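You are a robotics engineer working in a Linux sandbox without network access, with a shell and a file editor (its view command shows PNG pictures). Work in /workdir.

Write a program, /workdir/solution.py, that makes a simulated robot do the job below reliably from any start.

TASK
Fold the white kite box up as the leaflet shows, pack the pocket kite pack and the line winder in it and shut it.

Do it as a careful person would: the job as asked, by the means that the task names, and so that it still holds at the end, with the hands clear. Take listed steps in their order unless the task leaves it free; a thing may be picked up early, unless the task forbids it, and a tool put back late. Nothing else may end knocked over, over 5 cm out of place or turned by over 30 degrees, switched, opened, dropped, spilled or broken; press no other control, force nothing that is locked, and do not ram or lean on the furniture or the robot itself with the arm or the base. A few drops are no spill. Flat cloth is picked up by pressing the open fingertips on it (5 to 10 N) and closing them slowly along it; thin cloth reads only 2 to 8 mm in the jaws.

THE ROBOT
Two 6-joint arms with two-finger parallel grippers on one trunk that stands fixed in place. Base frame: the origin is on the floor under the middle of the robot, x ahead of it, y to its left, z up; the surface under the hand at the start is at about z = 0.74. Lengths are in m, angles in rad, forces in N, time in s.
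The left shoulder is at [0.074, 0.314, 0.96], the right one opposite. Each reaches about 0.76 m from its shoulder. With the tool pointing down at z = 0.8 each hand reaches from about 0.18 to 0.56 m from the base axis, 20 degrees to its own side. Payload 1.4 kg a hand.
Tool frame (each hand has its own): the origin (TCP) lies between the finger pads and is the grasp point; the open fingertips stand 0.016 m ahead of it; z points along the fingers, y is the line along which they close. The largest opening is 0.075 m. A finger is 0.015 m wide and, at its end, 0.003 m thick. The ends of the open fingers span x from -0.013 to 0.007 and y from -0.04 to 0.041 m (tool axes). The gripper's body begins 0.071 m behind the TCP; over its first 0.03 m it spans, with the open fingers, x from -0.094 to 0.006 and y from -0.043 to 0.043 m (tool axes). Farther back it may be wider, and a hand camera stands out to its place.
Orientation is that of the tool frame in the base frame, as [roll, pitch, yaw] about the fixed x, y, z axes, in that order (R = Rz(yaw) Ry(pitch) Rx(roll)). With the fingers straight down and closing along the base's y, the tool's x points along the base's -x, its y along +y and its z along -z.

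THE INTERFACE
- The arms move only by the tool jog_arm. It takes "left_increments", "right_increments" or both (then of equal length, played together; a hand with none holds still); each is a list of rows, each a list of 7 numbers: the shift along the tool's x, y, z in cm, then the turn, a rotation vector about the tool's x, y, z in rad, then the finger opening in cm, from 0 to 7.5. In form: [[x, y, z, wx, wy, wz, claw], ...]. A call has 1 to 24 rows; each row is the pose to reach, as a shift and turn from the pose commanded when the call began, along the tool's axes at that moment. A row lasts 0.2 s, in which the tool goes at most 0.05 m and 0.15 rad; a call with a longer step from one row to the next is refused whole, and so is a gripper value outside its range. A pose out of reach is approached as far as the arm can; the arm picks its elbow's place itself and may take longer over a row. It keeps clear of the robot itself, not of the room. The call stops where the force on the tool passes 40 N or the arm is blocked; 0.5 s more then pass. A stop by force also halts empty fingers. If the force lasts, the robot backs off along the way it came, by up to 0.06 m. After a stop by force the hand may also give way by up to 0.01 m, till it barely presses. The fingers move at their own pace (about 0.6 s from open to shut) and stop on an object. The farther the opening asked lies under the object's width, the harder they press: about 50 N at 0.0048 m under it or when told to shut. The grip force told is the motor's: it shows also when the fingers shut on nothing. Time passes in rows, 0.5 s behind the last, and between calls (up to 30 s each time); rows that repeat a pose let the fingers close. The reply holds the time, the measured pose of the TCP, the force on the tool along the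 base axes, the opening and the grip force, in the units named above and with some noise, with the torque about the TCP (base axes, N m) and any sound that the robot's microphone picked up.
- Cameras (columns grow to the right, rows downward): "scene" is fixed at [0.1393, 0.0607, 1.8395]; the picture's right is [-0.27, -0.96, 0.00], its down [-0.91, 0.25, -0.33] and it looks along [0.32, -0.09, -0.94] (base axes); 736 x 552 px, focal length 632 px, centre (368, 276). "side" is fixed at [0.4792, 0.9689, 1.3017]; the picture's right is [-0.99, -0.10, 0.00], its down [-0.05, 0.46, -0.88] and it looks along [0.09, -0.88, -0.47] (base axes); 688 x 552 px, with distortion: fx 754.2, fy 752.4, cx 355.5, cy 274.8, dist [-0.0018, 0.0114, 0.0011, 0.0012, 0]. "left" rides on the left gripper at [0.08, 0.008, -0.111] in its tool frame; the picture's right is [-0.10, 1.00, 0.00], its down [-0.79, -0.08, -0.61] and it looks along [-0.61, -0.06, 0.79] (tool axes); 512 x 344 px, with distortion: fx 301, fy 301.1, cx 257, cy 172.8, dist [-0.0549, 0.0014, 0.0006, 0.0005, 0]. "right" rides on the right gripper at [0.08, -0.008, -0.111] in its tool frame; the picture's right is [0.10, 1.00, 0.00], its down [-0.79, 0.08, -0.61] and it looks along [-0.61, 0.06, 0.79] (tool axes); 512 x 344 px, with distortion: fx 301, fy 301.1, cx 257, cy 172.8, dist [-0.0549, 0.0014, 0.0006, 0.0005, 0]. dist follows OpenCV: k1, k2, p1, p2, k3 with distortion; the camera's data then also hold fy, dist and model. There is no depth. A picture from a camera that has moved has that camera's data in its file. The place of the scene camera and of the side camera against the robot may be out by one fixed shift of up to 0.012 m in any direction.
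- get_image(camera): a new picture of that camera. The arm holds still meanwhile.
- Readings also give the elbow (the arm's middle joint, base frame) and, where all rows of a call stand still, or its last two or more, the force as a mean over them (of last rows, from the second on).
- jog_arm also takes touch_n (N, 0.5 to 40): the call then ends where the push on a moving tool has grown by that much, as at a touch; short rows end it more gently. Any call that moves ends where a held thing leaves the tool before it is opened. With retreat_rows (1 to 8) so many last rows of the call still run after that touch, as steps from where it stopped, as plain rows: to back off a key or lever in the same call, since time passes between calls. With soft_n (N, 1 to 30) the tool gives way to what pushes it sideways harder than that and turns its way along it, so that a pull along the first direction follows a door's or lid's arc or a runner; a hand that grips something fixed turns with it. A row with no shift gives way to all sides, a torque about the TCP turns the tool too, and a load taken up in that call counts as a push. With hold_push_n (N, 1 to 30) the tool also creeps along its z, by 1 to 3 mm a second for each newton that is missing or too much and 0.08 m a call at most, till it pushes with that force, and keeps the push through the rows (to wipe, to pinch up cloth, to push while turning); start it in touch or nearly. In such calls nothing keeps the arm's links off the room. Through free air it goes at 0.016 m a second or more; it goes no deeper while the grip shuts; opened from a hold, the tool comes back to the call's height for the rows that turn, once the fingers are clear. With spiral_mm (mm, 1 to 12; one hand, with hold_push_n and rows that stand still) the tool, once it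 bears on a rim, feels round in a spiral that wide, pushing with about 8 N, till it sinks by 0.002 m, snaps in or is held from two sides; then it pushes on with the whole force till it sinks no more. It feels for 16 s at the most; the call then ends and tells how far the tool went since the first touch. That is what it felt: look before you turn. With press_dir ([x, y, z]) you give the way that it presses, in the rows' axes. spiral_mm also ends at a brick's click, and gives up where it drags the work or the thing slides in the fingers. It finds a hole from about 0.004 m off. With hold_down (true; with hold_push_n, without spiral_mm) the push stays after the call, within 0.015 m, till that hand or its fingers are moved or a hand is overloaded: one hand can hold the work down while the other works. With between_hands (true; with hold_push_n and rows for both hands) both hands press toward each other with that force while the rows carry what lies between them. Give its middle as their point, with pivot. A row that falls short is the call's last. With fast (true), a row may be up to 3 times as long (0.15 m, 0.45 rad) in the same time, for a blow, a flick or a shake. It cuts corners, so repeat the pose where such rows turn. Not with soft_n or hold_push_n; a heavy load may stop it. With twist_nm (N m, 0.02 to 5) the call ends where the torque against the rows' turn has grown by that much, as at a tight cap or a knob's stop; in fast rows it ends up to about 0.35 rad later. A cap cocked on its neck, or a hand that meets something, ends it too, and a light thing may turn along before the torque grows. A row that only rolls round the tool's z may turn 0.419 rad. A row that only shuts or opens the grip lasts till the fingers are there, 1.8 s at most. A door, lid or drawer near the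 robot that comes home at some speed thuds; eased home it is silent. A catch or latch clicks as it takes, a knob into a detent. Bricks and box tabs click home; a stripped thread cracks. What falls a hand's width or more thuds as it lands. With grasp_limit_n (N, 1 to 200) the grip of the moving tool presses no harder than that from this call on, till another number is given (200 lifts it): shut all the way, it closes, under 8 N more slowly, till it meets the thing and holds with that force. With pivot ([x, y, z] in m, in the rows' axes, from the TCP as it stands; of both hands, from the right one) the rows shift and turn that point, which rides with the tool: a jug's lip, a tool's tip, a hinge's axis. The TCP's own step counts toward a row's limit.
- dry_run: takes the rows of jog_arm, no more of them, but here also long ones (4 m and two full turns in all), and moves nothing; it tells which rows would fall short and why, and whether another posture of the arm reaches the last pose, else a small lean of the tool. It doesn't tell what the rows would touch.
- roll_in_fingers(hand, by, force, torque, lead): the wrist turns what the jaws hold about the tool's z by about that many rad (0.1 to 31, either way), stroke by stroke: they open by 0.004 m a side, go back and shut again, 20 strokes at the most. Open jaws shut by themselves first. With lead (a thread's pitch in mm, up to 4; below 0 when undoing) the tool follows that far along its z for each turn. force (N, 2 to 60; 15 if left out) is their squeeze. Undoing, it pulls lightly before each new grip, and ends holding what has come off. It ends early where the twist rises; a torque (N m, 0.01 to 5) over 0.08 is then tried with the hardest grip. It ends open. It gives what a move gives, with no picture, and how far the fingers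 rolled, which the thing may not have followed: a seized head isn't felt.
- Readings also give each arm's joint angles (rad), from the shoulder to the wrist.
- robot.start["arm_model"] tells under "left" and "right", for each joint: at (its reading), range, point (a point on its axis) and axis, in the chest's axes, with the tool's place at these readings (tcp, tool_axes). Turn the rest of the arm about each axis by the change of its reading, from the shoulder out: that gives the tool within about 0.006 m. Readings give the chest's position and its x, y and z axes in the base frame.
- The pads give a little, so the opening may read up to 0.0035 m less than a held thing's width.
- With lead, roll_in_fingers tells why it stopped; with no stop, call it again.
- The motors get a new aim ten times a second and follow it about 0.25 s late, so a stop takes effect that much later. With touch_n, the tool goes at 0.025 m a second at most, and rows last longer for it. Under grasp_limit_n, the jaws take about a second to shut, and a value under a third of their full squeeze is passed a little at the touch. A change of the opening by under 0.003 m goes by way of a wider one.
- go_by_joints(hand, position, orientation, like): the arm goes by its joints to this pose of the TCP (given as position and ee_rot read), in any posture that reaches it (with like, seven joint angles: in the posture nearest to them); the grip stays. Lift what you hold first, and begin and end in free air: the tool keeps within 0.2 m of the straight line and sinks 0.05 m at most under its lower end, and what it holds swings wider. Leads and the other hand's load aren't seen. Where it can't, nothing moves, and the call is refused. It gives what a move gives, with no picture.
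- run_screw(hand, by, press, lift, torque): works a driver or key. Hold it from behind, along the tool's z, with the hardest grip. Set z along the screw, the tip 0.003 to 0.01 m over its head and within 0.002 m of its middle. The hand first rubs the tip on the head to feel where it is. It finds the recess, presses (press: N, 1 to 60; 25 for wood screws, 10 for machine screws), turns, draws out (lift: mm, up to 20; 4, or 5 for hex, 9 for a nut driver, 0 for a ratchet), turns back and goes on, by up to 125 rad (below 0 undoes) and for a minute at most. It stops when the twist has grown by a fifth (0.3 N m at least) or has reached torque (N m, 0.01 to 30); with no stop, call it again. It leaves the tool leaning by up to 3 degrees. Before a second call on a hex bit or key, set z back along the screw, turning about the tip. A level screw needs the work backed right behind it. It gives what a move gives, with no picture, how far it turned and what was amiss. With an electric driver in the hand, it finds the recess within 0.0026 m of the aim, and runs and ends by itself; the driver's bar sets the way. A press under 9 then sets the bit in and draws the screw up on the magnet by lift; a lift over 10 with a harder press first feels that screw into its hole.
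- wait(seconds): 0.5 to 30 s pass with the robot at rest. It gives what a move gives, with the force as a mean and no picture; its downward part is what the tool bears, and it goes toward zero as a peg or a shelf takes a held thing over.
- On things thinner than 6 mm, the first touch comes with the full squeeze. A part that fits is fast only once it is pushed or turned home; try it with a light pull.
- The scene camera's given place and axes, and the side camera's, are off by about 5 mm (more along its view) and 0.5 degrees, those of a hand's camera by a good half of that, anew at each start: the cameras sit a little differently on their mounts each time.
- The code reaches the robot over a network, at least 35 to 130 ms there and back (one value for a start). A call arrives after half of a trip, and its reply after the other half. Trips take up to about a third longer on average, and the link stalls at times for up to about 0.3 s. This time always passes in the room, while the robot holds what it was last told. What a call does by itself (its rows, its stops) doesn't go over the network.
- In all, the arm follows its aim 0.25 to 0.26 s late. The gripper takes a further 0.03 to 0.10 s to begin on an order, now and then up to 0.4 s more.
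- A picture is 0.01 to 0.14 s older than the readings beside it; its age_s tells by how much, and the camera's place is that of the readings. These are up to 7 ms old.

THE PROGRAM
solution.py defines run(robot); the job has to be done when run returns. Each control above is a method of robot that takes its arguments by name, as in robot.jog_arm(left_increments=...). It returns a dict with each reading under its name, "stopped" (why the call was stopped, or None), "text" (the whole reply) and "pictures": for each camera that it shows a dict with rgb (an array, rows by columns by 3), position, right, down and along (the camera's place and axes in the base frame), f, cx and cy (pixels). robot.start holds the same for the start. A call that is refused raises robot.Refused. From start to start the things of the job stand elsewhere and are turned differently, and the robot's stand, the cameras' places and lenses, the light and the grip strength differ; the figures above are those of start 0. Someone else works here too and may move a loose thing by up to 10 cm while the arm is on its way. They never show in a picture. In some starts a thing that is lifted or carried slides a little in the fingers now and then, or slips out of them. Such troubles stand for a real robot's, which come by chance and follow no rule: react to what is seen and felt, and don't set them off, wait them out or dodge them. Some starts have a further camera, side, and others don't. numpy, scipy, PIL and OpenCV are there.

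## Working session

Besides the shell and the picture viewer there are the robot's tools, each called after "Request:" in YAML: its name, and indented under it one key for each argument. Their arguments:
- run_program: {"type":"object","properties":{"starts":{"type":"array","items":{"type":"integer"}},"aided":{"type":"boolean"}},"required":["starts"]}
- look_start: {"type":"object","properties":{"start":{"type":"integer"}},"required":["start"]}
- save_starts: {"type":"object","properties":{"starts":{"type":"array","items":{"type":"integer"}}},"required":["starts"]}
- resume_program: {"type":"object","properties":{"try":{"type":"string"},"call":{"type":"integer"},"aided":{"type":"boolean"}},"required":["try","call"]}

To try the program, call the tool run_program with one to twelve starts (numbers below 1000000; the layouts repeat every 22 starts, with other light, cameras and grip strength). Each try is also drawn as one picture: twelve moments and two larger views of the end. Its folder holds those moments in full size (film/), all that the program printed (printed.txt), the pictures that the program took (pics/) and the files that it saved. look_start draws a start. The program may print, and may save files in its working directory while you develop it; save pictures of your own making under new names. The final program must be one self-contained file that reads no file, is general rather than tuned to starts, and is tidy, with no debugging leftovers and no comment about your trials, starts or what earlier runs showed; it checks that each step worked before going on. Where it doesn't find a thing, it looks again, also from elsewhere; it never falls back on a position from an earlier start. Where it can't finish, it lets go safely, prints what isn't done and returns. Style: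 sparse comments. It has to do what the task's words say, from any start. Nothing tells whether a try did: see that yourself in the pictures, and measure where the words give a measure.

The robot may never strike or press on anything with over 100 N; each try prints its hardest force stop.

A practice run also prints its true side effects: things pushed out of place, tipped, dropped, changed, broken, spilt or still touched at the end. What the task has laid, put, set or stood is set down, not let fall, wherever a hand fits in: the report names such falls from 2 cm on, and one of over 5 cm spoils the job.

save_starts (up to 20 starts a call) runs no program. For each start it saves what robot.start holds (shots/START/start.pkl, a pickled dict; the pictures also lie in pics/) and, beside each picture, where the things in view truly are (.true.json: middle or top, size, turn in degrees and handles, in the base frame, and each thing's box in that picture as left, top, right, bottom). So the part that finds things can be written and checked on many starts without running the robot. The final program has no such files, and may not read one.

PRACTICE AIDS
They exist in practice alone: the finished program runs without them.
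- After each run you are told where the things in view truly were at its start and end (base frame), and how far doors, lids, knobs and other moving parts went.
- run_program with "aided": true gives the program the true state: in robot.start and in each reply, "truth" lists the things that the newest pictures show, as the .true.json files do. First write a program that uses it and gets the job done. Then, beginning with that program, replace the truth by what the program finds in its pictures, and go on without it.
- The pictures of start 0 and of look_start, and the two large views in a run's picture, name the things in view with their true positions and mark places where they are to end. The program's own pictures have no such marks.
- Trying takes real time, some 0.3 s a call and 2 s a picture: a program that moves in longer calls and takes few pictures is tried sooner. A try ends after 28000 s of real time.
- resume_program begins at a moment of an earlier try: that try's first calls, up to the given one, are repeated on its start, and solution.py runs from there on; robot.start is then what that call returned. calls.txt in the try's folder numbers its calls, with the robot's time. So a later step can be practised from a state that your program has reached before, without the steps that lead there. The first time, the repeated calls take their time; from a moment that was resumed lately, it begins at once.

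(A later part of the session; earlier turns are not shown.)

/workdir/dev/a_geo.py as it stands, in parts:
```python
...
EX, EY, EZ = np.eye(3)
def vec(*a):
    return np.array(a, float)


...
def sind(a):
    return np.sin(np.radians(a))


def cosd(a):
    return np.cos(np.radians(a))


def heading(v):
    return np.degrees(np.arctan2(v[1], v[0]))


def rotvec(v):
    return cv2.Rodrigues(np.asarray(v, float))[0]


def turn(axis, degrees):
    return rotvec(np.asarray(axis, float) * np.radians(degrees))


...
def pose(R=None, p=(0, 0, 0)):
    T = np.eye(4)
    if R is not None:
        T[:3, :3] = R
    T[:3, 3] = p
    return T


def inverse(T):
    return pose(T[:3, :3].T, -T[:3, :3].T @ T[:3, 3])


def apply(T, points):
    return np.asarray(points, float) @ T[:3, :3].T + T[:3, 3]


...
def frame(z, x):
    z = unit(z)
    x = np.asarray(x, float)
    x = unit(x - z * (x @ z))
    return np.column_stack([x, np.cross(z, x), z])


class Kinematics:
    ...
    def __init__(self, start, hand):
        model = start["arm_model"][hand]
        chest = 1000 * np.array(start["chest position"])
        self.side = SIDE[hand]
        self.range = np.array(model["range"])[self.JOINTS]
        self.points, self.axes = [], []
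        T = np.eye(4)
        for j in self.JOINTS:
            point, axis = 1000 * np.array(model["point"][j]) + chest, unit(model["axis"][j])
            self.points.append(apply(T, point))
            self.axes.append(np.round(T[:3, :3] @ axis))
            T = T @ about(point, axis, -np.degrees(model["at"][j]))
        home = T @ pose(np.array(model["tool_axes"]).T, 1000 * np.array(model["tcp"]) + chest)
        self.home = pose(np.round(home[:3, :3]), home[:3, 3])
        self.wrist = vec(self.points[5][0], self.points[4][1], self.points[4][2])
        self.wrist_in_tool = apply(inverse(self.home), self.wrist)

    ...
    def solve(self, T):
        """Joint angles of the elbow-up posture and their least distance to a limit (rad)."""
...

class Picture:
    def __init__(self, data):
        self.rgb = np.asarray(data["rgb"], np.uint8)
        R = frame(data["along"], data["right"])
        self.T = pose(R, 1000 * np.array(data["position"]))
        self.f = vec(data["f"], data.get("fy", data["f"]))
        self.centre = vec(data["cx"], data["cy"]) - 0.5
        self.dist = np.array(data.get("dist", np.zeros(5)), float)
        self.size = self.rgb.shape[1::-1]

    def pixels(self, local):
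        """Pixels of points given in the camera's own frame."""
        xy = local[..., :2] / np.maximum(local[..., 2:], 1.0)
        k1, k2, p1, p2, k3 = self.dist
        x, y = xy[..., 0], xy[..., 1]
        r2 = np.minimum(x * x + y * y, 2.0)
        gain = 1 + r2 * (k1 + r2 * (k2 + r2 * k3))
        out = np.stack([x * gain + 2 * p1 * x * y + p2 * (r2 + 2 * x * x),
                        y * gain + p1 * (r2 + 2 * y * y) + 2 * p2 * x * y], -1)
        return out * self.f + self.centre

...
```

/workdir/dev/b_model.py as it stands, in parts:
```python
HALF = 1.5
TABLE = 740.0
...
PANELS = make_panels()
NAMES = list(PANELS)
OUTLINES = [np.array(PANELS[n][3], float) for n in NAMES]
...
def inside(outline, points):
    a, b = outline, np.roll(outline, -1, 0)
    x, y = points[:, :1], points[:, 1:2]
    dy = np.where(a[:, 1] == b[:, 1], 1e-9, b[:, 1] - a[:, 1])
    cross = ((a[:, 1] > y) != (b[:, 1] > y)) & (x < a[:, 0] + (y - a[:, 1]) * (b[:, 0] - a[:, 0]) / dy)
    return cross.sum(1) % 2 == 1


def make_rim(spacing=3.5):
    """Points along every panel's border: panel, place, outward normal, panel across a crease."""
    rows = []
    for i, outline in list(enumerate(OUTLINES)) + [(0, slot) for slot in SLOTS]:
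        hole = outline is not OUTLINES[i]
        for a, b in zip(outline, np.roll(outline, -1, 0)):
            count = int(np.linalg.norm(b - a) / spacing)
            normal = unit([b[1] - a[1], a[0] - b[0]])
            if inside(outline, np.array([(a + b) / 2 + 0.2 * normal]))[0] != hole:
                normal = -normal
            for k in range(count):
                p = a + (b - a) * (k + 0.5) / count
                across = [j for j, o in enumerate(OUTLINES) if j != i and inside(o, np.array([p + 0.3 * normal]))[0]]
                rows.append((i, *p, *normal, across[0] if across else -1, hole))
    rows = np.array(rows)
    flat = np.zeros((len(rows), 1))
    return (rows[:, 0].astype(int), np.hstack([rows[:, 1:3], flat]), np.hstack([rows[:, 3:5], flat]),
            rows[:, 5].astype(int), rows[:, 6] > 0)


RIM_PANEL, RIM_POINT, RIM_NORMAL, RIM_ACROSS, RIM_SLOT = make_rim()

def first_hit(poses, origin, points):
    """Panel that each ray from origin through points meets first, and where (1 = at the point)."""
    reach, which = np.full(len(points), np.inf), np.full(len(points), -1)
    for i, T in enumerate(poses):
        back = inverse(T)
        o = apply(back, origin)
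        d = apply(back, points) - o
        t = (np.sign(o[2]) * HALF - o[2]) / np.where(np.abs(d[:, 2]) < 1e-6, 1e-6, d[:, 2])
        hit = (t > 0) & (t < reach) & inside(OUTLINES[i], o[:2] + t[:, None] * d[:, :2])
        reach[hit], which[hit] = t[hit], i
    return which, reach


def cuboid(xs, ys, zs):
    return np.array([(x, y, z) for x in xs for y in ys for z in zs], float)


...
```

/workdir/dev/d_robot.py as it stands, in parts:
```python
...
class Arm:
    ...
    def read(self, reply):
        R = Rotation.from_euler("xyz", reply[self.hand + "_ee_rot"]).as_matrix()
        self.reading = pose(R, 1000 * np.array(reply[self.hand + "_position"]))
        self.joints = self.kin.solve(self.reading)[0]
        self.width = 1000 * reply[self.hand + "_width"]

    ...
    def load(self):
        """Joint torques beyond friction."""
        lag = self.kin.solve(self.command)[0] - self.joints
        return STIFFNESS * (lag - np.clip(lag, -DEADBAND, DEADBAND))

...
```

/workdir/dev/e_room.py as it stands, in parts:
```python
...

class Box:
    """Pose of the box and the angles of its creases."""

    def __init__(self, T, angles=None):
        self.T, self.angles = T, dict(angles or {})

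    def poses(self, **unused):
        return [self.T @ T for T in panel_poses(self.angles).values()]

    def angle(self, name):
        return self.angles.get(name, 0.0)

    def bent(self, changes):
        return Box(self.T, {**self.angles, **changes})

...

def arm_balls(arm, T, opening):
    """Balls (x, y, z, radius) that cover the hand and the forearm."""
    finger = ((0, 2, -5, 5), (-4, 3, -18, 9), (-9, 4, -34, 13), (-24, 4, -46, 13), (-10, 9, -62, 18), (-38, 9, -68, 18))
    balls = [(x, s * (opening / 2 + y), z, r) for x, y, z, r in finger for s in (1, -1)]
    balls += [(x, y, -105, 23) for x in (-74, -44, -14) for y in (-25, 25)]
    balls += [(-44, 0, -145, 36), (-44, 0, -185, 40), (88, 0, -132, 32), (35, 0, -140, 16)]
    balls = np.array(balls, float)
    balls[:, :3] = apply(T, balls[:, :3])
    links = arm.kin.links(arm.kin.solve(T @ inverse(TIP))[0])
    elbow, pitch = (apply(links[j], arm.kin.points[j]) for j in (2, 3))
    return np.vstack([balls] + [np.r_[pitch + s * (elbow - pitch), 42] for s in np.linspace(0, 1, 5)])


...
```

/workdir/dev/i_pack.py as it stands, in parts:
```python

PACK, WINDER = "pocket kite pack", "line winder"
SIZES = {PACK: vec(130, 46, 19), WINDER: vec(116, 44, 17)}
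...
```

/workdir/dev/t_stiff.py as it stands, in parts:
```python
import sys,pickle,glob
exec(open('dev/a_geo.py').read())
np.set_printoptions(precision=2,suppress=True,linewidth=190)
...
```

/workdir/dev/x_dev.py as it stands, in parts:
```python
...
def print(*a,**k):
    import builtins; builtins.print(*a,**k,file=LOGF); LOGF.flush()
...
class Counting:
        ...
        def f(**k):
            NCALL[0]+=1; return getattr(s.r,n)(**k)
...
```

View /workdir/v/a.png

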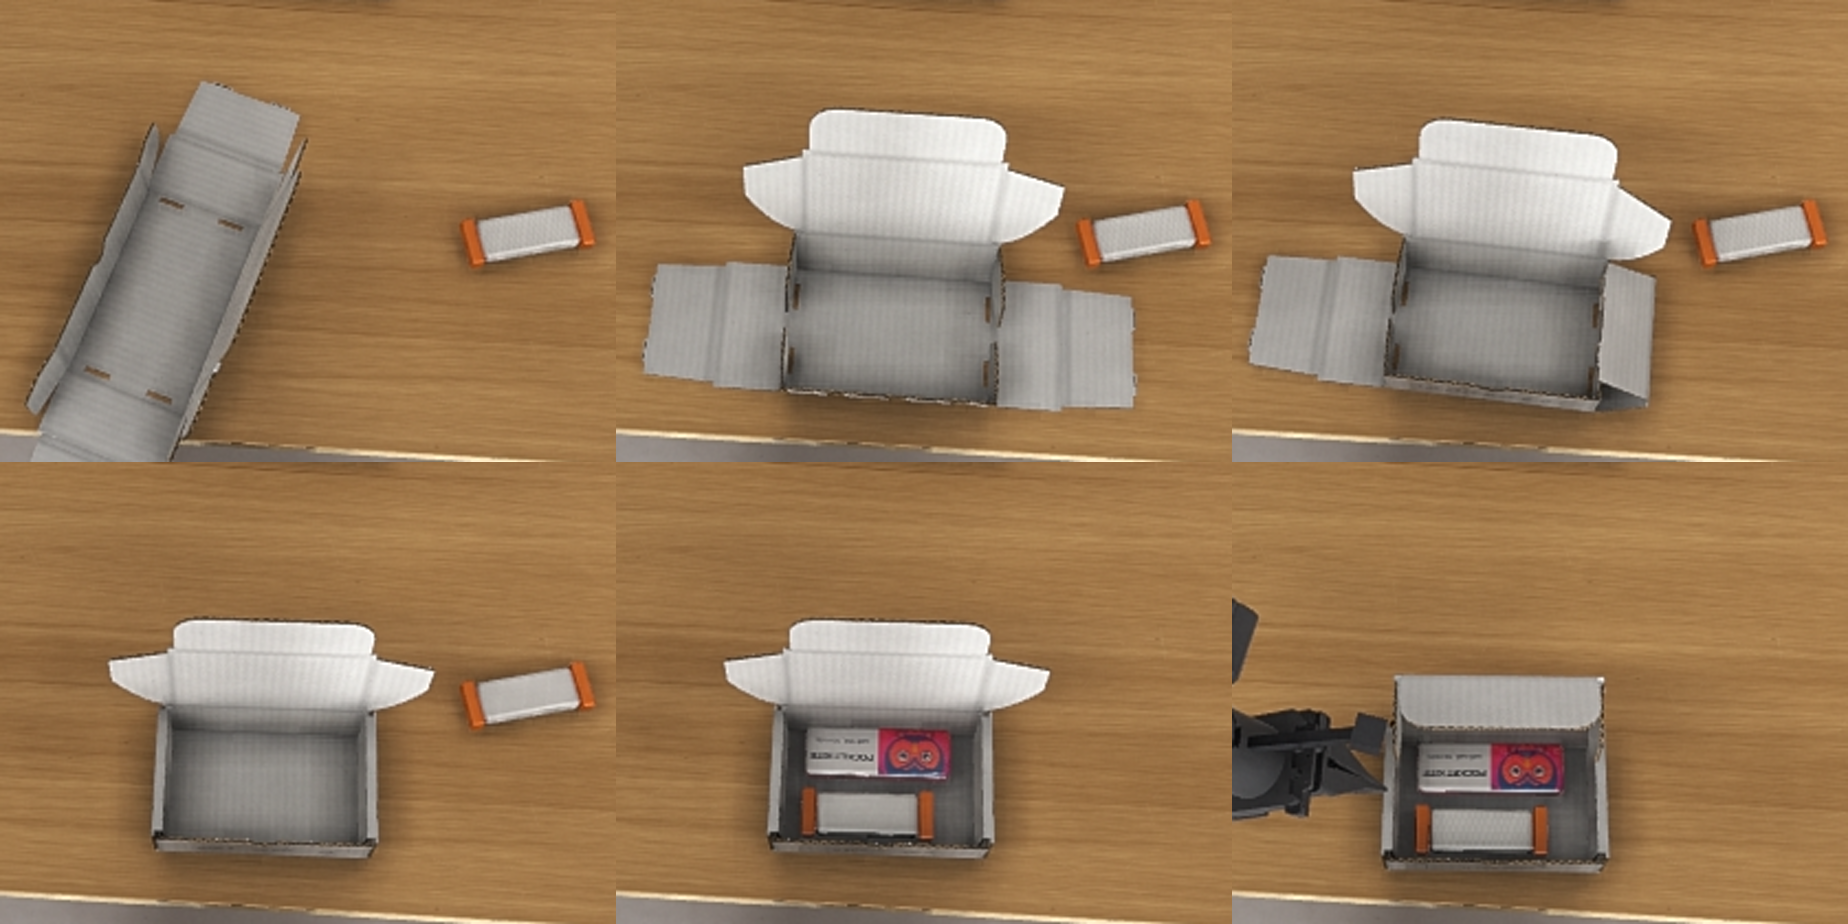

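```bash
cd /workdir; python3 - <<'EOF'
import re
p='dev/b_model.py'; s=open(p).read()
s=s.replace("def make_rim(spacing=3.5):","def make_rim(spacing=4.5):")
s=s.replace('''def first_hit(''','''def carried(name):
    """The panel and all that hang on it."""
    return [name] + [n for child in NAMES if PANELS[child][0] == name for n in carried(child)]


RIM_MOVED = {name: np.isin(RIM_PANEL, [NAMES.index(n) for n in carried(name)]) for name in NAMES}


def first_hit(''')
i=s.index("def first_hit("); j=s.index("def cuboid")
s=s[:i]+'''def first_hit(poses, origin, points):
    """Where each ray from origin through points first meets the card (1 = at the point)."""
    reach = np.full(len(points), np.inf)
    for T, outline in zip(poses, OUTLINES):
        o, d = (origin - T[:3, 3]) @ T[:3, :3], (points - origin) @ T[:3, :3]
        t = -o[2] / np.where(np.abs(d[:, 2]) < 1e-6, 1e-6, d[:, 2])
        at = o[:2] + t[:, None] * d[:, :2]
        near = np.flatnonzero((t > 0) & (t < reach) & (at > outline.min(0)).all(1) & (at < outline.max(0)).all(1))
        if len(outline) > 4:
            near = near[inside(outline, at[near])]
        reach[near] = t[near]
    return reach


'''+s[j:]
# move Box into the model file
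e=open('dev/e_room.py').read(); i=e.index("class Box:"); j=e.index("def arm_balls")
box=e[i:j].replace("def poses(self, **unused)","def poses(self)"); open('dev/e_room.py','w').write(e[:i]+e[j:])
k=s.index("def cuboid"); s=s[:k]+box+s[k:]
open(p,'w').write(s)
p='dev/a_geo.py'; s=open(p).read(); s=s[:s.index("\n\nclass Picture:")]; open(p,'w').write(s)
EOF
cat > dev/c_fit.py <<'EOF'


def sample(image, pixels):
    if not pixels.size:
        return np.zeros(pixels.shape[:-1], image.dtype)
    grid = pixels.reshape(len(pixels), -1, 2).astype(np.float32)
    return cv2.remap(image, grid, None, cv2.INTER_LINEAR).reshape(pixels.shape[:-1])


class View:
    """A picture, its camera's pose, and maps of what is card, what is red and what the robot hides."""

    def __init__(self, data):
        self.T = pose(frame(data["along"], data["right"]), 1000 * np.array(data["position"]))
        self.f = vec(data["f"], data.get("fy", data["f"]))
        self.centre = vec(data["cx"], data["cy"]) - 0.5
        self.dist = np.array(data.get("dist", np.zeros(5)), float)
        r, g, b = cv2.split(cv2.GaussianBlur(np.asarray(data["rgb"], np.float32), (0, 0), 0.6) + 6)
        warm, cool = np.log(r / g), np.log(b / r)
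        wood = (warm > 0.15) & (warm < 0.6) & (cool < -0.55) & (r > 60)
        if wood.sum() < 500:
            wood = cool <= np.percentile(cool, 5)
        lit = np.clip(4 * r / np.median(r[wood]) - 1.2, 0, 1)
        self.card = np.clip((cool - np.median(cool[wood]) - 0.45) / 0.2, -1, 1) * lit
        self.red = np.clip((warm - np.median(warm[wood]) - 0.12) / 0.2, 0, 1) * lit
        self.blue = b + 14
        self.free = np.zeros(b.shape, np.float32)
        self.free[2:-2, 2:-2] = 1

    def pixels(self, local):
        """Pixels of points given in the camera's own frame."""
        xy = np.clip(local[..., :2] / np.maximum(local[..., 2:], 1.0), -8, 8)
        k1, k2, p1, p2, k3 = self.dist
        x, y = xy[..., 0], xy[..., 1]
        r2 = np.minimum(x * x + y * y, 2.0)
        gain = 1 + r2 * (k1 + r2 * (k2 + r2 * k3))
        out = np.stack([x * gain + 2 * p1 * x * y + p2 * (r2 + 2 * x * x),
                        y * gain + p1 * (r2 + 2 * y * y) + 2 * p2 * x * y], -1)
        return out * self.f + self.centre

    def project(self, points):
        return self.pixels(apply(inverse(self.T), points))

    def hide(self, points, border=0):
        local = apply(inverse(self.T), points)
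        if (local[:, 2] > 15).sum() > 2:
            hull = cv2.convexHull(self.pixels(local[local[:, 2] > 15]).astype(np.int32))
            cv2.fillConvexPoly(self.free, hull, 0)
            cv2.polylines(self.free, [hull], True, 0, 2 * border + 1)

    def from_above(self, maps, middle, size, step):
        """Maps resampled on a level grid round a point; also gives the grid."""
        xs, ys = (np.arange(-s, s + 1e-6, step) for s in size)
        grid = middle + np.stack([*np.meshgrid(xs, ys, indexing="ij"), np.zeros((len(xs), len(ys)))], -1)
        pixels = self.project(grid)
        return [sample(m * self.free, pixels) for m in maps], grid

    def edges(self, poses, chosen=slice(None)):
        """Edges of the card in this view that run from light to dark: rim index, point, direction to the dark side."""
        index, eye = np.arange(len(RIM_PANEL))[chosen], self.T[:3, 3]
        T = np.array(poses)[RIM_PANEL[index]]
        point, out = (np.einsum("nij,nj->ni", T[:, :3, :3], a[index]) for a in (RIM_POINT, RIM_NORMAL))
        point += T[:, :3, 3]
        depth = np.linalg.norm(eye - point, axis=1, keepdims=True)
        face, cut = (((eye - point) * a).sum(1, keepdims=True) / depth for a in (T[:, :3, 2], out))
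        front = np.sign(face) * T[:, :3, 2]
        away = (out * np.abs(face) - front * cut) / np.hypot(face, cut)
        pixel = depth / self.f[0]
        inner, outer = first_hit(poses, eye, np.vstack([point - (1 + pixel) * away, point + (2 + 2 * pixel) * away])).reshape(2, -1)
        seen = np.minimum(inner, outer) > 1 - (5 + 3 * pixel[:, 0]) / depth[:, 0] / np.maximum(np.abs(face[:, 0]), 0.25)
        dark = (RIM_ACROSS[index] < 0) & (cut[:, 0] > 0.4) & ~RIM_SLOT[index]
        near = seen & np.isfinite(inner) & (np.isinf(outer) | dark | (RIM_SLOT[index] & (np.abs(face[:, 0]) > 0.6)))
        far = seen & dark & np.isfinite(outer)
        return (np.r_[index[near], index[far]], np.vstack([(point + HALF * front)[near], (point - HALF * front)[far]]),
                np.vstack([away[near], -away[far]]))

    def drops(self, points, away, reach):
        """How sharply the blue falls along each direction, by offset in pixels; also the pixels to a mm."""
        pixels = self.project(points)
        direction = self.project(points + away) - pixels
        scale = np.linalg.norm(direction, axis=1) + 1e-6
        offsets = np.arange(-reach - 1, reach + 1.01, 0.5)
        line = pixels[:, None] + offsets[:, None] * (direction / scale[:, None])[:, None]
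        blue = sample(self.blue, line) + 1
        drop = (blue[:, :-4] - blue[:, 4:]) / np.maximum(blue[:, :-4], blue[:, 4:])
        usable = (sample(self.free, line) > 0.99).all(1) & (apply(inverse(self.T), points)[:, 2] > 40)
        return offsets[2:-2], drop, scale, usable

    def matches(self, poses, reach):
        """Edges found in the picture: rim index, response to a twist (pixels), offset (pixels), share found."""
        index, points, away = self.edges(poses)
        offsets, drop, scale, usable = self.drops(points, away, reach)
        rows = np.arange(len(index))
        best = np.clip((np.minimum(drop, 0.3 + 0.2 * drop) * (1 - 0.4 * (offsets / reach) ** 2)).argmax(1), 1, len(offsets) - 2)
        before, peak, after = (drop[rows, best + k] for k in (-1, 0, 1))
        offset = offsets[best] + np.clip(0.25 * (after - before) / np.maximum(2 * peak - before - after, 1e-3), -0.5, 0.5)
        found = usable & (peak > 0.12)
        twist = np.hstack([np.cross(points, away), away]) * scale[:, None]
        return index[found], twist[found], offset[found], index[usable]


def twist_of(point, axis):
    """Twist of a turn by one degree."""
    return np.radians(np.r_[axis, np.cross(point, axis)])


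def shifted(T, x):
    """T moved by three turns (degrees) and three shifts in its own frame."""
    return T @ pose(rotvec(np.radians(x[:3])), x[3:])


def own_twists(T):
    return np.array([twist_of(T[:3, 3], a) for a in T[:3, :3].T] + [np.r_[0, 0, 0, a] for a in T[:3, :3].T]).T


def fit(views, box, slack, camera_slack, reaches):
    """Fits the box and the cameras to the pictures' edges. slack gives the spread of what may change: "turn" and
    "shift" of the box, creases by name. Returns the box, the matrix of certainty and the edges that agree."""
    names = [name for name in slack if name in PANELS]
    spread = np.r_[slack.get("turn", 1e-3), [slack.get("shift", 1e-3)] * 2, [slack[n] for n in names],
                   np.tile(np.repeat(camera_slack, 3), len(views))]
    x, first, homes, count = np.zeros(len(spread)), box, [view.T for view in views], 3 + len(names)
    for reach in reaches:
        poses = box.poses()
        twists = np.column_stack([own_twists(box.T)[:, 2:5]] + [twist_of(C[:3, 3], C[:3, 0]) for C in map(box.crease, names)])
        rows, offsets, used, tried = [], [], [], []
        for k, view in enumerate(views):
            index, twist, offset, usable = view.matches(poses, reach)
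            J = np.zeros((len(index), len(x)))
            J[:, :count] = twist @ twists * np.array([RIM_MOVED[n][index] for n in ["base"] * 3 + names]).T
            J[:, count + 6 * k:count + 6 * k + 6] = -twist @ own_twists(view.T)
            for store, value in zip((rows, offsets, used, tried), (J, offset, index, usable)):
                store.append(value)
        J, offset, step = np.vstack(rows), np.concatenate(offsets), np.zeros(len(x))
        for tolerance in reach / 5 * vec(3, 2, 1, 1):
            weight = 0.5 / (1 + ((offset - J @ step) / tolerance) ** 2) ** 2 / max(1, reach / 4) ** 2
            certainty = J.T @ (weight[:, None] * J) + np.diag(spread ** -2)
            step = np.linalg.solve(certainty, J.T @ (weight * offset) - x / spread ** 2)
        x += step
        box = Box(shifted(first.T, np.r_[0, 0, x[:3], 0]), first.bent({n: first.angle(n) + d for n, d in zip(names, x[3:])}).angles)
        for view, home, move in zip(views, homes, x[count:].reshape(-1, 6)):
            view.T = shifted(home, move)
    agree = np.concatenate(used)[np.abs(offset - J @ step) < 1.3]
    return box, certainty, [np.bincount(RIM_PANEL[a], minlength=len(NAMES)) for a in (agree, np.concatenate(tried))]


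def aim_camera(view, box):
    """Finds the camera's pose from the flat blank. Returns how certain it is, or None."""
    index, points, away = view.edges(box.poses())
    keep = ~RIM_SLOT[index] & (np.arange(len(index)) % 2 == 0)
    gap = np.linalg.norm(points[keep] - view.T[:3, 3], axis=1, keepdims=True) / 70
    card = cv2.GaussianBlur(view.card * view.free, (0, 0), 2)
    turns = Rotation.from_rotvec(np.radians(list(product(np.arange(-10, 10.1), np.arange(-10, 10.1), (-6, -3, 0, 3, 6))))).as_matrix()
    inner, outer = (sample(card, view.pixels(apply(inverse(view.T), points[keep] + s * gap * away[keep]) @ turns)).sum(1) for s in (-1, 1))
    view.T = view.T @ pose(turns[(inner - outer).argmax()])
    _, certainty, (agree, tried) = fit([view], box, {}, (20, 50), (14, 10, 6, 4, 3, 3))
    return certainty[3:, 3:] if agree.sum() > max(80, 0.55 * tried.sum()) else None


def match_shape(maps, grid, paint, radius, yaws):
    """Place and turn at which the weights that paint gives for (u, v) fit the maps best, and how well (1 = fully)."""
    step = grid[1, 0, 0] - grid[0, 0, 0]
    count = int(radius / step)
    x, y = np.meshgrid(*[step * np.arange(-count, count + 1)] * 2, indexing="ij")
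    best = (-np.inf, None)
    for yaw in yaws:
        weights = paint(x * cosd(yaw) + y * sind(yaw), y * cosd(yaw) - x * sind(yaw))
        score = sum(cv2.matchTemplate(m, w.astype(np.float32), cv2.TM_CCORR) for m, w in zip(maps, weights))
        i, j = np.unravel_index(score.argmax(), score.shape)
        if score[i, j] > best[0]:
            best = (score[i, j], pose(turn(EZ, yaw), grid[i + count, j + count]))
    return best


def find_blank(view):
    shape = np.zeros((600, 600), np.uint8)
    for outline in OUTLINES:
        cv2.fillPoly(shape, [np.round(outline + (300, 220)).astype(np.int32)], 1)
    core, halo = (f(shape, np.ones((37, 37), np.uint8)) for f in (cv2.erode, cv2.dilate))
    bands = ((shape - core) / (shape - core).sum() - (halo - shape) / (halo - shape).sum()).astype(np.float32) * 25 / 2
    maps, grid = view.from_above([view.card], vec(480, 50, TABLE + 3), (500, 750), 5)
    score, T = match_shape(maps, grid, lambda u, v: [sample(bands, np.stack([u + 300, v + 300], -1))], 280, range(0, 360, 5))
    return Box(T @ pose(None, (0, -80, -3))) if score > 0.4 else None


PACK, WINDER = "pocket kite pack", "line winder"
SIZES = {PACK: vec(130, 46, 19), WINDER: vec(116, 44, 17)}


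def find_thing(view, name, middle, size, step, yaws):
    """The pack is half red and half white; the winder is white between red ends."""
    length, width, height = SIZES[name] / 2

    def paint(u, v):
        def patch(low, high, half):
            return np.clip(np.minimum(np.minimum(u - low, high - u), half - np.abs(v)) / step + 0.5, 0, 1)

        if name == PACK:
            white, red = patch(-length, 0, width), patch(0, length, width)
        else:
            white, red = patch(-44, 44, 18.5), patch(-length, -46, width) + patch(46, length, width)
        ring = patch(-length - 9, length + 9, width + 9) - patch(-length, length, width)
        white, red, ring = (p / p.sum() for p in (white, red, ring))
        return 0.5 * (white - ring), 0.5 * (red - ring)

    maps, grid = view.from_above([np.maximum(view.card, 0), view.red], vec(*middle[:2], TABLE + height), np.add(size, 82), step)
    return match_shape(maps, grid, paint, 82, yaws)
EOF
cat > dev/t_find.py <<'EOF'
exec(open('/workdir/dev/t_lib.py').read())
import json,time
for n in range(22):
    s=pickle.load(open(f'/workdir/shots/{n}/start.pkl','rb'))
    t=json.load(open(glob.glob(f'/workdir/shots/{n}/**/*scene.true.json',recursive=True)[0])); t=t if isinstance(t,list) else t['things']; d={x['name']:x for x in t}
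    t0=time.process_time(); v=View(s['pictures']['scene']); b=find_blank(v); out=[n]
    e=lambda T,x,m=360: (np.round(T[:2,3]-1000*np.array(x['centre'][:2])).astype(int).tolist(),round((heading(T[:3,0])-x['yaw']+m/2)%m-m/2,1))
    if b:
        out+=[e(b.T,d['white kite box'])]; b,c,(ag,tr)=fit([v],b,{'turn':5,'shift':20},(.01,.1),(8,5,3,3)); out+=[e(b.T,d['white kite box']),ag.sum(),tr.sum()]
    t1=time.process_time()
    for name in SIZES:
        sc,T=find_thing(v,name,(500,0),(230,700),4,range(0,360 if name==PACK else 180,8)); out+=[round(sc,2),e(T,d[name],360 if name==PACK else 180) if name in d else None]
    print(*out,round(t1-t0,1),round(time.process_time()-t1,1))
EOF
sed -i '/^PACK, WINDER/d;/^SIZES/d' dev/i_pack.py; python3 dev/t_find.py 2>&1 | sed 's/np.float64//g'
```

```text
0 ([-4, -5], (0.0)) ([-2, -5], (0.1)) 374 383 0.77 ([-1, -4], (-176.0)) 0.85 ([0, -2], (-3.0)) 0.1 0.1
1 ([-8, 6], (0.0)) ([-9, 4], (-0.6)) 309 384 0.79 ([-7, 3], (-177.0)) 0.83 ([-9, 8], (2.0)) 0.1 0.1
2 ([-8, 12], (1.0)) ([-7, 11], (0.8)) 334 385 0.4 ([-41, -656], (9.0)) 0.63 ([-4, 10], (0.0)) 0.1 0.1
3 ([4, 3], (-2.0)) ([2, 3], (0.4)) 370 383 0.78 ([1, 5], (-176.0)) 0.85 ([0, 5], (-4.0)) 0.1 0.1
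4 ([-11, 17], (0.0)) ([-9, 17], (0.5)) 243 384 0.55 ([-4, 24], (172.0)) 0.85 ([-9, 17], (3.0)) 0.1 0.1
5 ([-8, 10], (1.0)) ([-8, 11], (0.1)) 270 382 0.33 ([272, -353], (116.0)) 0.35 ([205, 335], (-29.0)) 0.1 0.1
6 ([18, 14], (-2.0)) ([18, 11], (-0.2)) 313 382 0.79 ([20, 10], (-176.0)) 0.57 ([20, 11], (-5.0)) 0.1 0.1
7 ([5, -2], (-2.0)) ([4, -2], (0.2)) 377 383 0.76 ([5, -4], (-180.0)) 0.46 ([173, 664], (21.0)) 0.1 0.1
8 ([10, -8], (0.0)) ([13, -8], (0.6)) 309 383 0.46 ([11, -794], (46.0)) 0.82 ([12, -7], (-1.0)) 0.1 0.1
9 ([-6, 1], (-2.0)) ([-5, -1], (0.4)) 263 383 0.77 ([-8, -6], (-174.0)) 0.62 ([-2, 7], (0.0)) 0.1 0.1
10 ([1, 14], (-2.0)) ([3, 15], (0.5)) 247 382 0.73 ([7, 18], (-180.0)) 0.77 ([4, 14], (-1.0)) 0.1 0.1
11 ([3, 3], (-2.0)) ([1, 1], (-0.0)) 379 382 0.77 ([6, 1], (-180.0)) 0.88 ([-2, 1], (-2.0)) 0.1 0.1
12 ([-14, -21], (2.0)) ([-13, -20], (0.5)) 341 383 0.47 ([-55, -726], (-68.0)) 0.83 ([-9, -21], (-3.0)) 0.1 0.1
13 ([-4, -4], (0.0)) ([-4, -1], (0.5)) 326 383 0.73 ([-3, 3], (-180.0)) 0.88 ([-2, 0], (0.0)) 0.1 0.1
14 ([-5, 3], (0.0)) ([-6, 2], (0.1)) 375 382 0.5 ([-7, 5], (178.0)) 0.78 ([-7, 5], (-1.0)) 0.1 0.1
15 ([4, 10], (0.0)) ([5, 12], (-0.4)) 273 383 0.74 ([10, 16], (-178.0)) 0.49 ([-13, 714], (-67.0)) 0.1 0.1
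16 ([14, -6], (1.0)) ([13, -7], (-0.4)) 355 382 0.46 ([-4, -620], (-61.0)) 0.87 ([12, -5], (-2.0)) 0.1 0.1
17 ([-2, -4], (1.0)) ([0, -3], (-0.1)) 362 383 0.53 ([-6, -1], (-177.0)) 0.79 ([-1, -1], (2.0)) 0.1 0.1
18 ([-21, -3], (-1.0)) ([-20, -4], (-0.2)) 297 383 0.38 ([-12, -763], (18.0)) 0.43 ([-21, -5], (6.0)) 0.1 0.1
19 ([-14, -2], (0.0)) ([-13, -2], (0.0)) 381 384 0.8 ([-17, -1], (-178.0)) 0.85 ([-13, 0], (2.0)) 0.1 0.1
20 ([7, -11], (3.0)) ([11, -9], (1.0)) 320 382 0.76 ([5, -11], (-173.0)) 0.87 ([15, -8], (2.0)) 0.1 0.1
21 ([-2, 10], (-1.0)) ([-4, 12], (0.1)) 336 383 0.79 ([-2, 13], (-179.0)) 0.82 ([-4, 14], (0.0)) 0.1 0.1
```

```bash
cd /workdir; python3 - <<'EOF'
p='dev/c_fit.py'; s=open(p).read()
s=s.replace('''        score = sum(cv2.matchTemplate(m, w.astype(np.float32), cv2.TM_CCORR) for m, w in zip(maps, weights))
''','''        parts = [cv2.matchTemplate(m, w.astype(np.float32), cv2.TM_CCORR) for m, w in zip(maps, weights)]
        score = 0.6 * np.min(parts, 0) + 0.4 * np.mean(parts, 0)
''')
i=s.index("        if name == PACK:\n"); 
s=s[:i]+'''        if name == PACK:
            parts = patch(-length, 0, width), patch(0, length, width), patch(0, length, width)
        else:
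            parts = patch(-44, 44, 18.5), patch(-length, -46, width), patch(46, length, width)
        ring = patch(-length - 9, length + 9, width + 9) - patch(-length, length, width)
        return [part / part.sum() - ring / ring.sum() for part in parts]

    card = np.maximum(view.card, 0)
    maps = card, view.red, np.maximum(view.red, card) if name == PACK else view.red
    maps, grid = view.from_above(maps, vec(*middle[:2], TABLE + height), np.add(size, 82), step)
    return match_shape(maps, grid, paint, 82, yaws)
'''
open(p,'w').write(s)
p='dev/t_find.py'; s=open(p).read(); s=s.replace("e(T,d[name],360 if name==PACK else 180)","e(T,d[name],180)").replace("out+=[e(b.T,d['white kite box'])]; b,c","b,c").replace(",round(t1-t0,1),round(time.process_time()-t1,1)","")
open(p,'w').write(s)
EOF
python3 dev/t_find.py 2>&1 | sed 's/np.float64//g; s/[(),]//g'
```

```text
0 [-2 -5] 0.1 374 383 0.74 [-5 -8] 4.0 0.79 [0 -2] -3.0
1 [-9 4] -0.6 309 384 0.77 [-7 3] 3.0 0.73 [-9 8] 2.0
2 [-7 11] 0.8 334 385 0.23 [-25 -632] 9.0 0.55 [0 10] 0.0
3 [2 3] 0.4 370 383 0.73 [1 5] 4.0 0.78 [0 5] 4.0
4 [-9 17] 0.5 243 384 0.42 [-8 16] -16.0 0.8 [-9 17] 3.0
5 [-8 11] 0.1 270 382 0.13 [128 -141] 72.0 0.09 [205 335] -29.0
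6 [18 11] -0.2 313 382 0.76 [16 10] 4.0 0.32 [20 11] -5.0
7 [4 -2] 0.2 377 383 0.72 [5 -4] 0.0 0.29 [9 -4] -3.0
8 [13 -8] 0.6 309 383 0.28 [35 -802] 46.0 0.74 [12 -7] -1.0
9 [-5 -1] 0.4 263 383 0.73 [-4 -6] 6.0 0.34 [-2 3] 0.0
10 [3 15] 0.5 247 382 0.64 [7 18] 0.0 0.7 [4 14] -1.0
11 [1 1] -0.0 379 382 0.71 [6 1] 0.0 0.86 [-2 1] -2.0
12 [-13 -20] 0.5 341 383 0.29 [-79 -718] -72.0 0.76 [-9 -21] -3.0
13 [-4 -1] 0.5 326 383 0.62 [-3 3] 0.0 0.84 [-2 0] 0.0
14 [-6 2] 0.1 375 382 0.32 [49 -767] -42.0 0.65 [-7 1] -1.0
15 [5 12] -0.4 273 383 0.66 [10 16] 2.0 0.14 [227 -422] 17.0
16 [13 -7] -0.4 355 382 0.3 [20 -608] -61.0 0.82 [12 -5] -2.0
17 [0 -3] -0.1 362 383 0.34 [-6 -5] 3.0 0.68 [-1 -5] -6.0
18 [-20 -4] -0.2 297 383 0.23 [12 -731] 10.0 0.15 [-17 -9] -2.0
19 [-13 -2] 0.0 381 384 0.78 [-17 -1] 2.0 0.77 [-13 0] 2.0
20 [11 -9] 1.0 320 382 0.74 [5 -11] -1.0 0.81 [15 -8] 2.0
21 [-4 12] 0.1 336 383 0.75 [2 13] 1.0 0.74 [-4 14] 0.0
```

```bash
cd /workdir; cat > /tmp/z.py <<'EOF'
exec(open('/workdir/dev/t_lib.py').read())
import json
rows=[]
for n in (0,14,17,10):
    s=pickle.load(open(f'/workdir/shots/{n}/start.pkl','rb'))
    t=json.load(open(glob.glob(f'/workdir/shots/{n}/**/*scene.true.json',recursive=True)[0])); t=t if isinstance(t,list) else t['things']; d={x['name']:x for x in t}
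    v=View(s['pictures']['scene']); r=[]
    for nm in SIZES:
        x,y=v.project(1000*np.array([d[nm]['centre']]))[0].astype(int); c=lambda a:cv2.resize(a[y-45:y+45,x-45:x+45],None,fx=2.5,fy=2.5)
        r+=[c(s['pictures']['scene']['rgb'][...,::-1]),c(cv2.merge([(np.maximum(v.card,0)*255).astype('u1'),(v.red*0).astype('u1'),(v.red*255).astype('u1')]))]
    rows.append(np.hstack(r))
cv2.imwrite('/workdir/v/a.png',np.vstack([np.hstack(rows[:2]),np.hstack(rows[2:])]))
EOF
python3 /tmp/z.py
```

```text
(no output)
```

View /workdir/v/a.png

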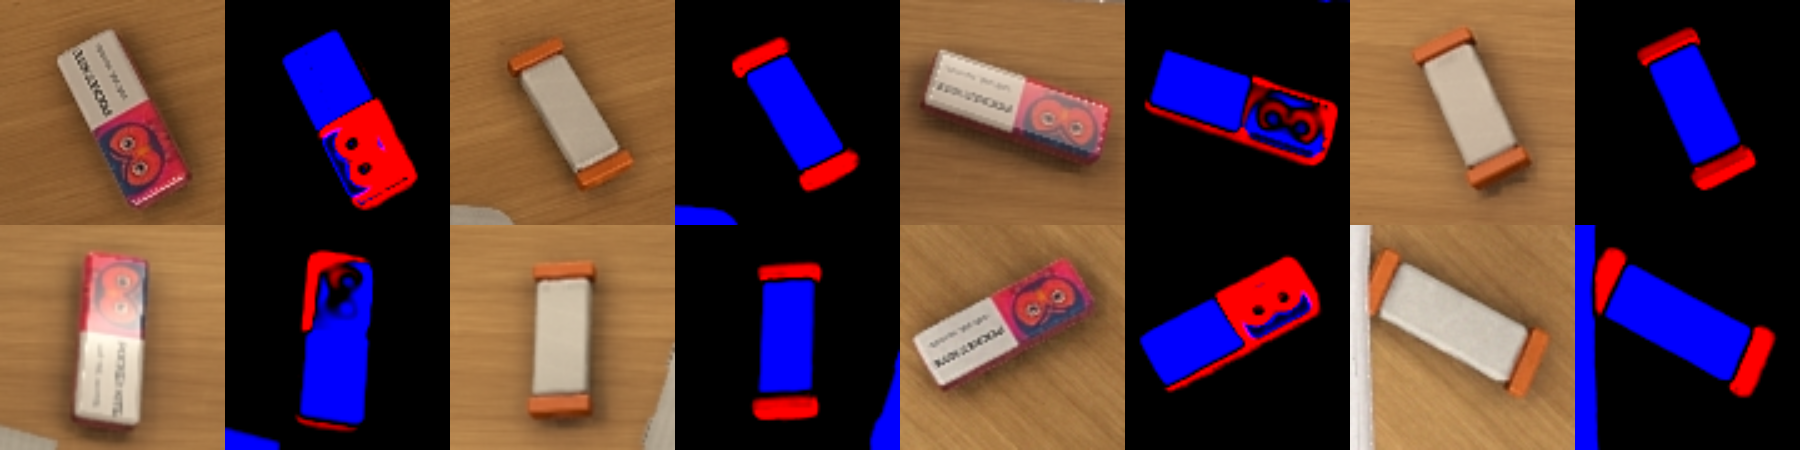

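```bash
cd /workdir; python3 - <<'EOF'
p='dev/c_fit.py'; s=open(p).read()
s=s.replace("        self.red = np.clip((warm - np.median(warm[wood]) - 0.12) / 0.2, 0, 1) * lit\n",
"        red = (r + b - 2 * g) / (r + g + b)\n        self.red = np.clip((red - np.median(red[wood]) / 2 - 0.04) / 0.07, 0, 1) * lit\n")
s=s.replace('''    card = np.maximum(view.card, 0)
    maps = card, view.red, np.maximum(view.red, card) if name == PACK else view.red
''','''    maps = np.maximum(view.card, 0) * (1 - view.red), view.red, view.red
''')
s=s.replace("parts = patch(-length, 0, width), patch(0, length, width), patch(0, length, width)","parts = patch(-length, 0, width), patch(0, length / 2, width), patch(length / 2, length, width)")
open(p,'w').write(s)
EOF
python3 dev/t_find.py 2>&1 | sed 's/np.float64//g; s/[(),]//g' | cut -d' ' -f1,7-
```

```text
0 0.78 [-5 -8] 4.0 0.82 [0 -2] -3.0
1 0.79 [-7 3] 3.0 0.78 [-9 8] 2.0
2 0.22 [-85 -664] 89.0 0.58 [0 10] 0.0
3 0.71 [1 5] 4.0 0.81 [0 5] 4.0
4 0.57 [0 24] -8.0 0.82 [-9 17] 3.0
5 0.09 [272 -353] -64.0 0.09 [205 335] -29.0
6 0.78 [20 10] 4.0 0.36 [20 11] -5.0
7 0.78 [1 -4] 0.0 0.35 [9 -4] -3.0
8 0.4 [-105 210] -50.0 0.84 [12 -7] -1.0
9 0.74 [-4 -2] 6.0 0.4 [-2 3] 0.0
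10 0.66 [3 10] 0.0 0.75 [4 14] -1.0
11 0.75 [6 1] 0.0 0.86 [-2 1] -2.0
12 0.2 [-99 -710] -72.0 0.81 [-9 -21] -3.0
13 0.63 [-7 7] -8.0 0.86 [-2 0] 0.0
14 0.65 [-3 1] 6.0 0.81 [-7 1] -1.0
15 0.62 [6 16] 10.0 0.17 [231 -422] 17.0
16 0.4 [-200 136] 23.0 0.84 [12 -5] -2.0
17 0.57 [-14 -5] 3.0 0.74 [-1 -1] 2.0
18 0.4 [-64 277] -38.0 0.16 [-21 -5] -2.0
19 0.79 [-17 -1] 2.0 0.83 [-13 0] 2.0
20 0.75 [5 -11] -1.0 0.85 [15 -8] 2.0
21 0.76 [-2 9] 1.0 0.81 [-4 14] 0.0
```

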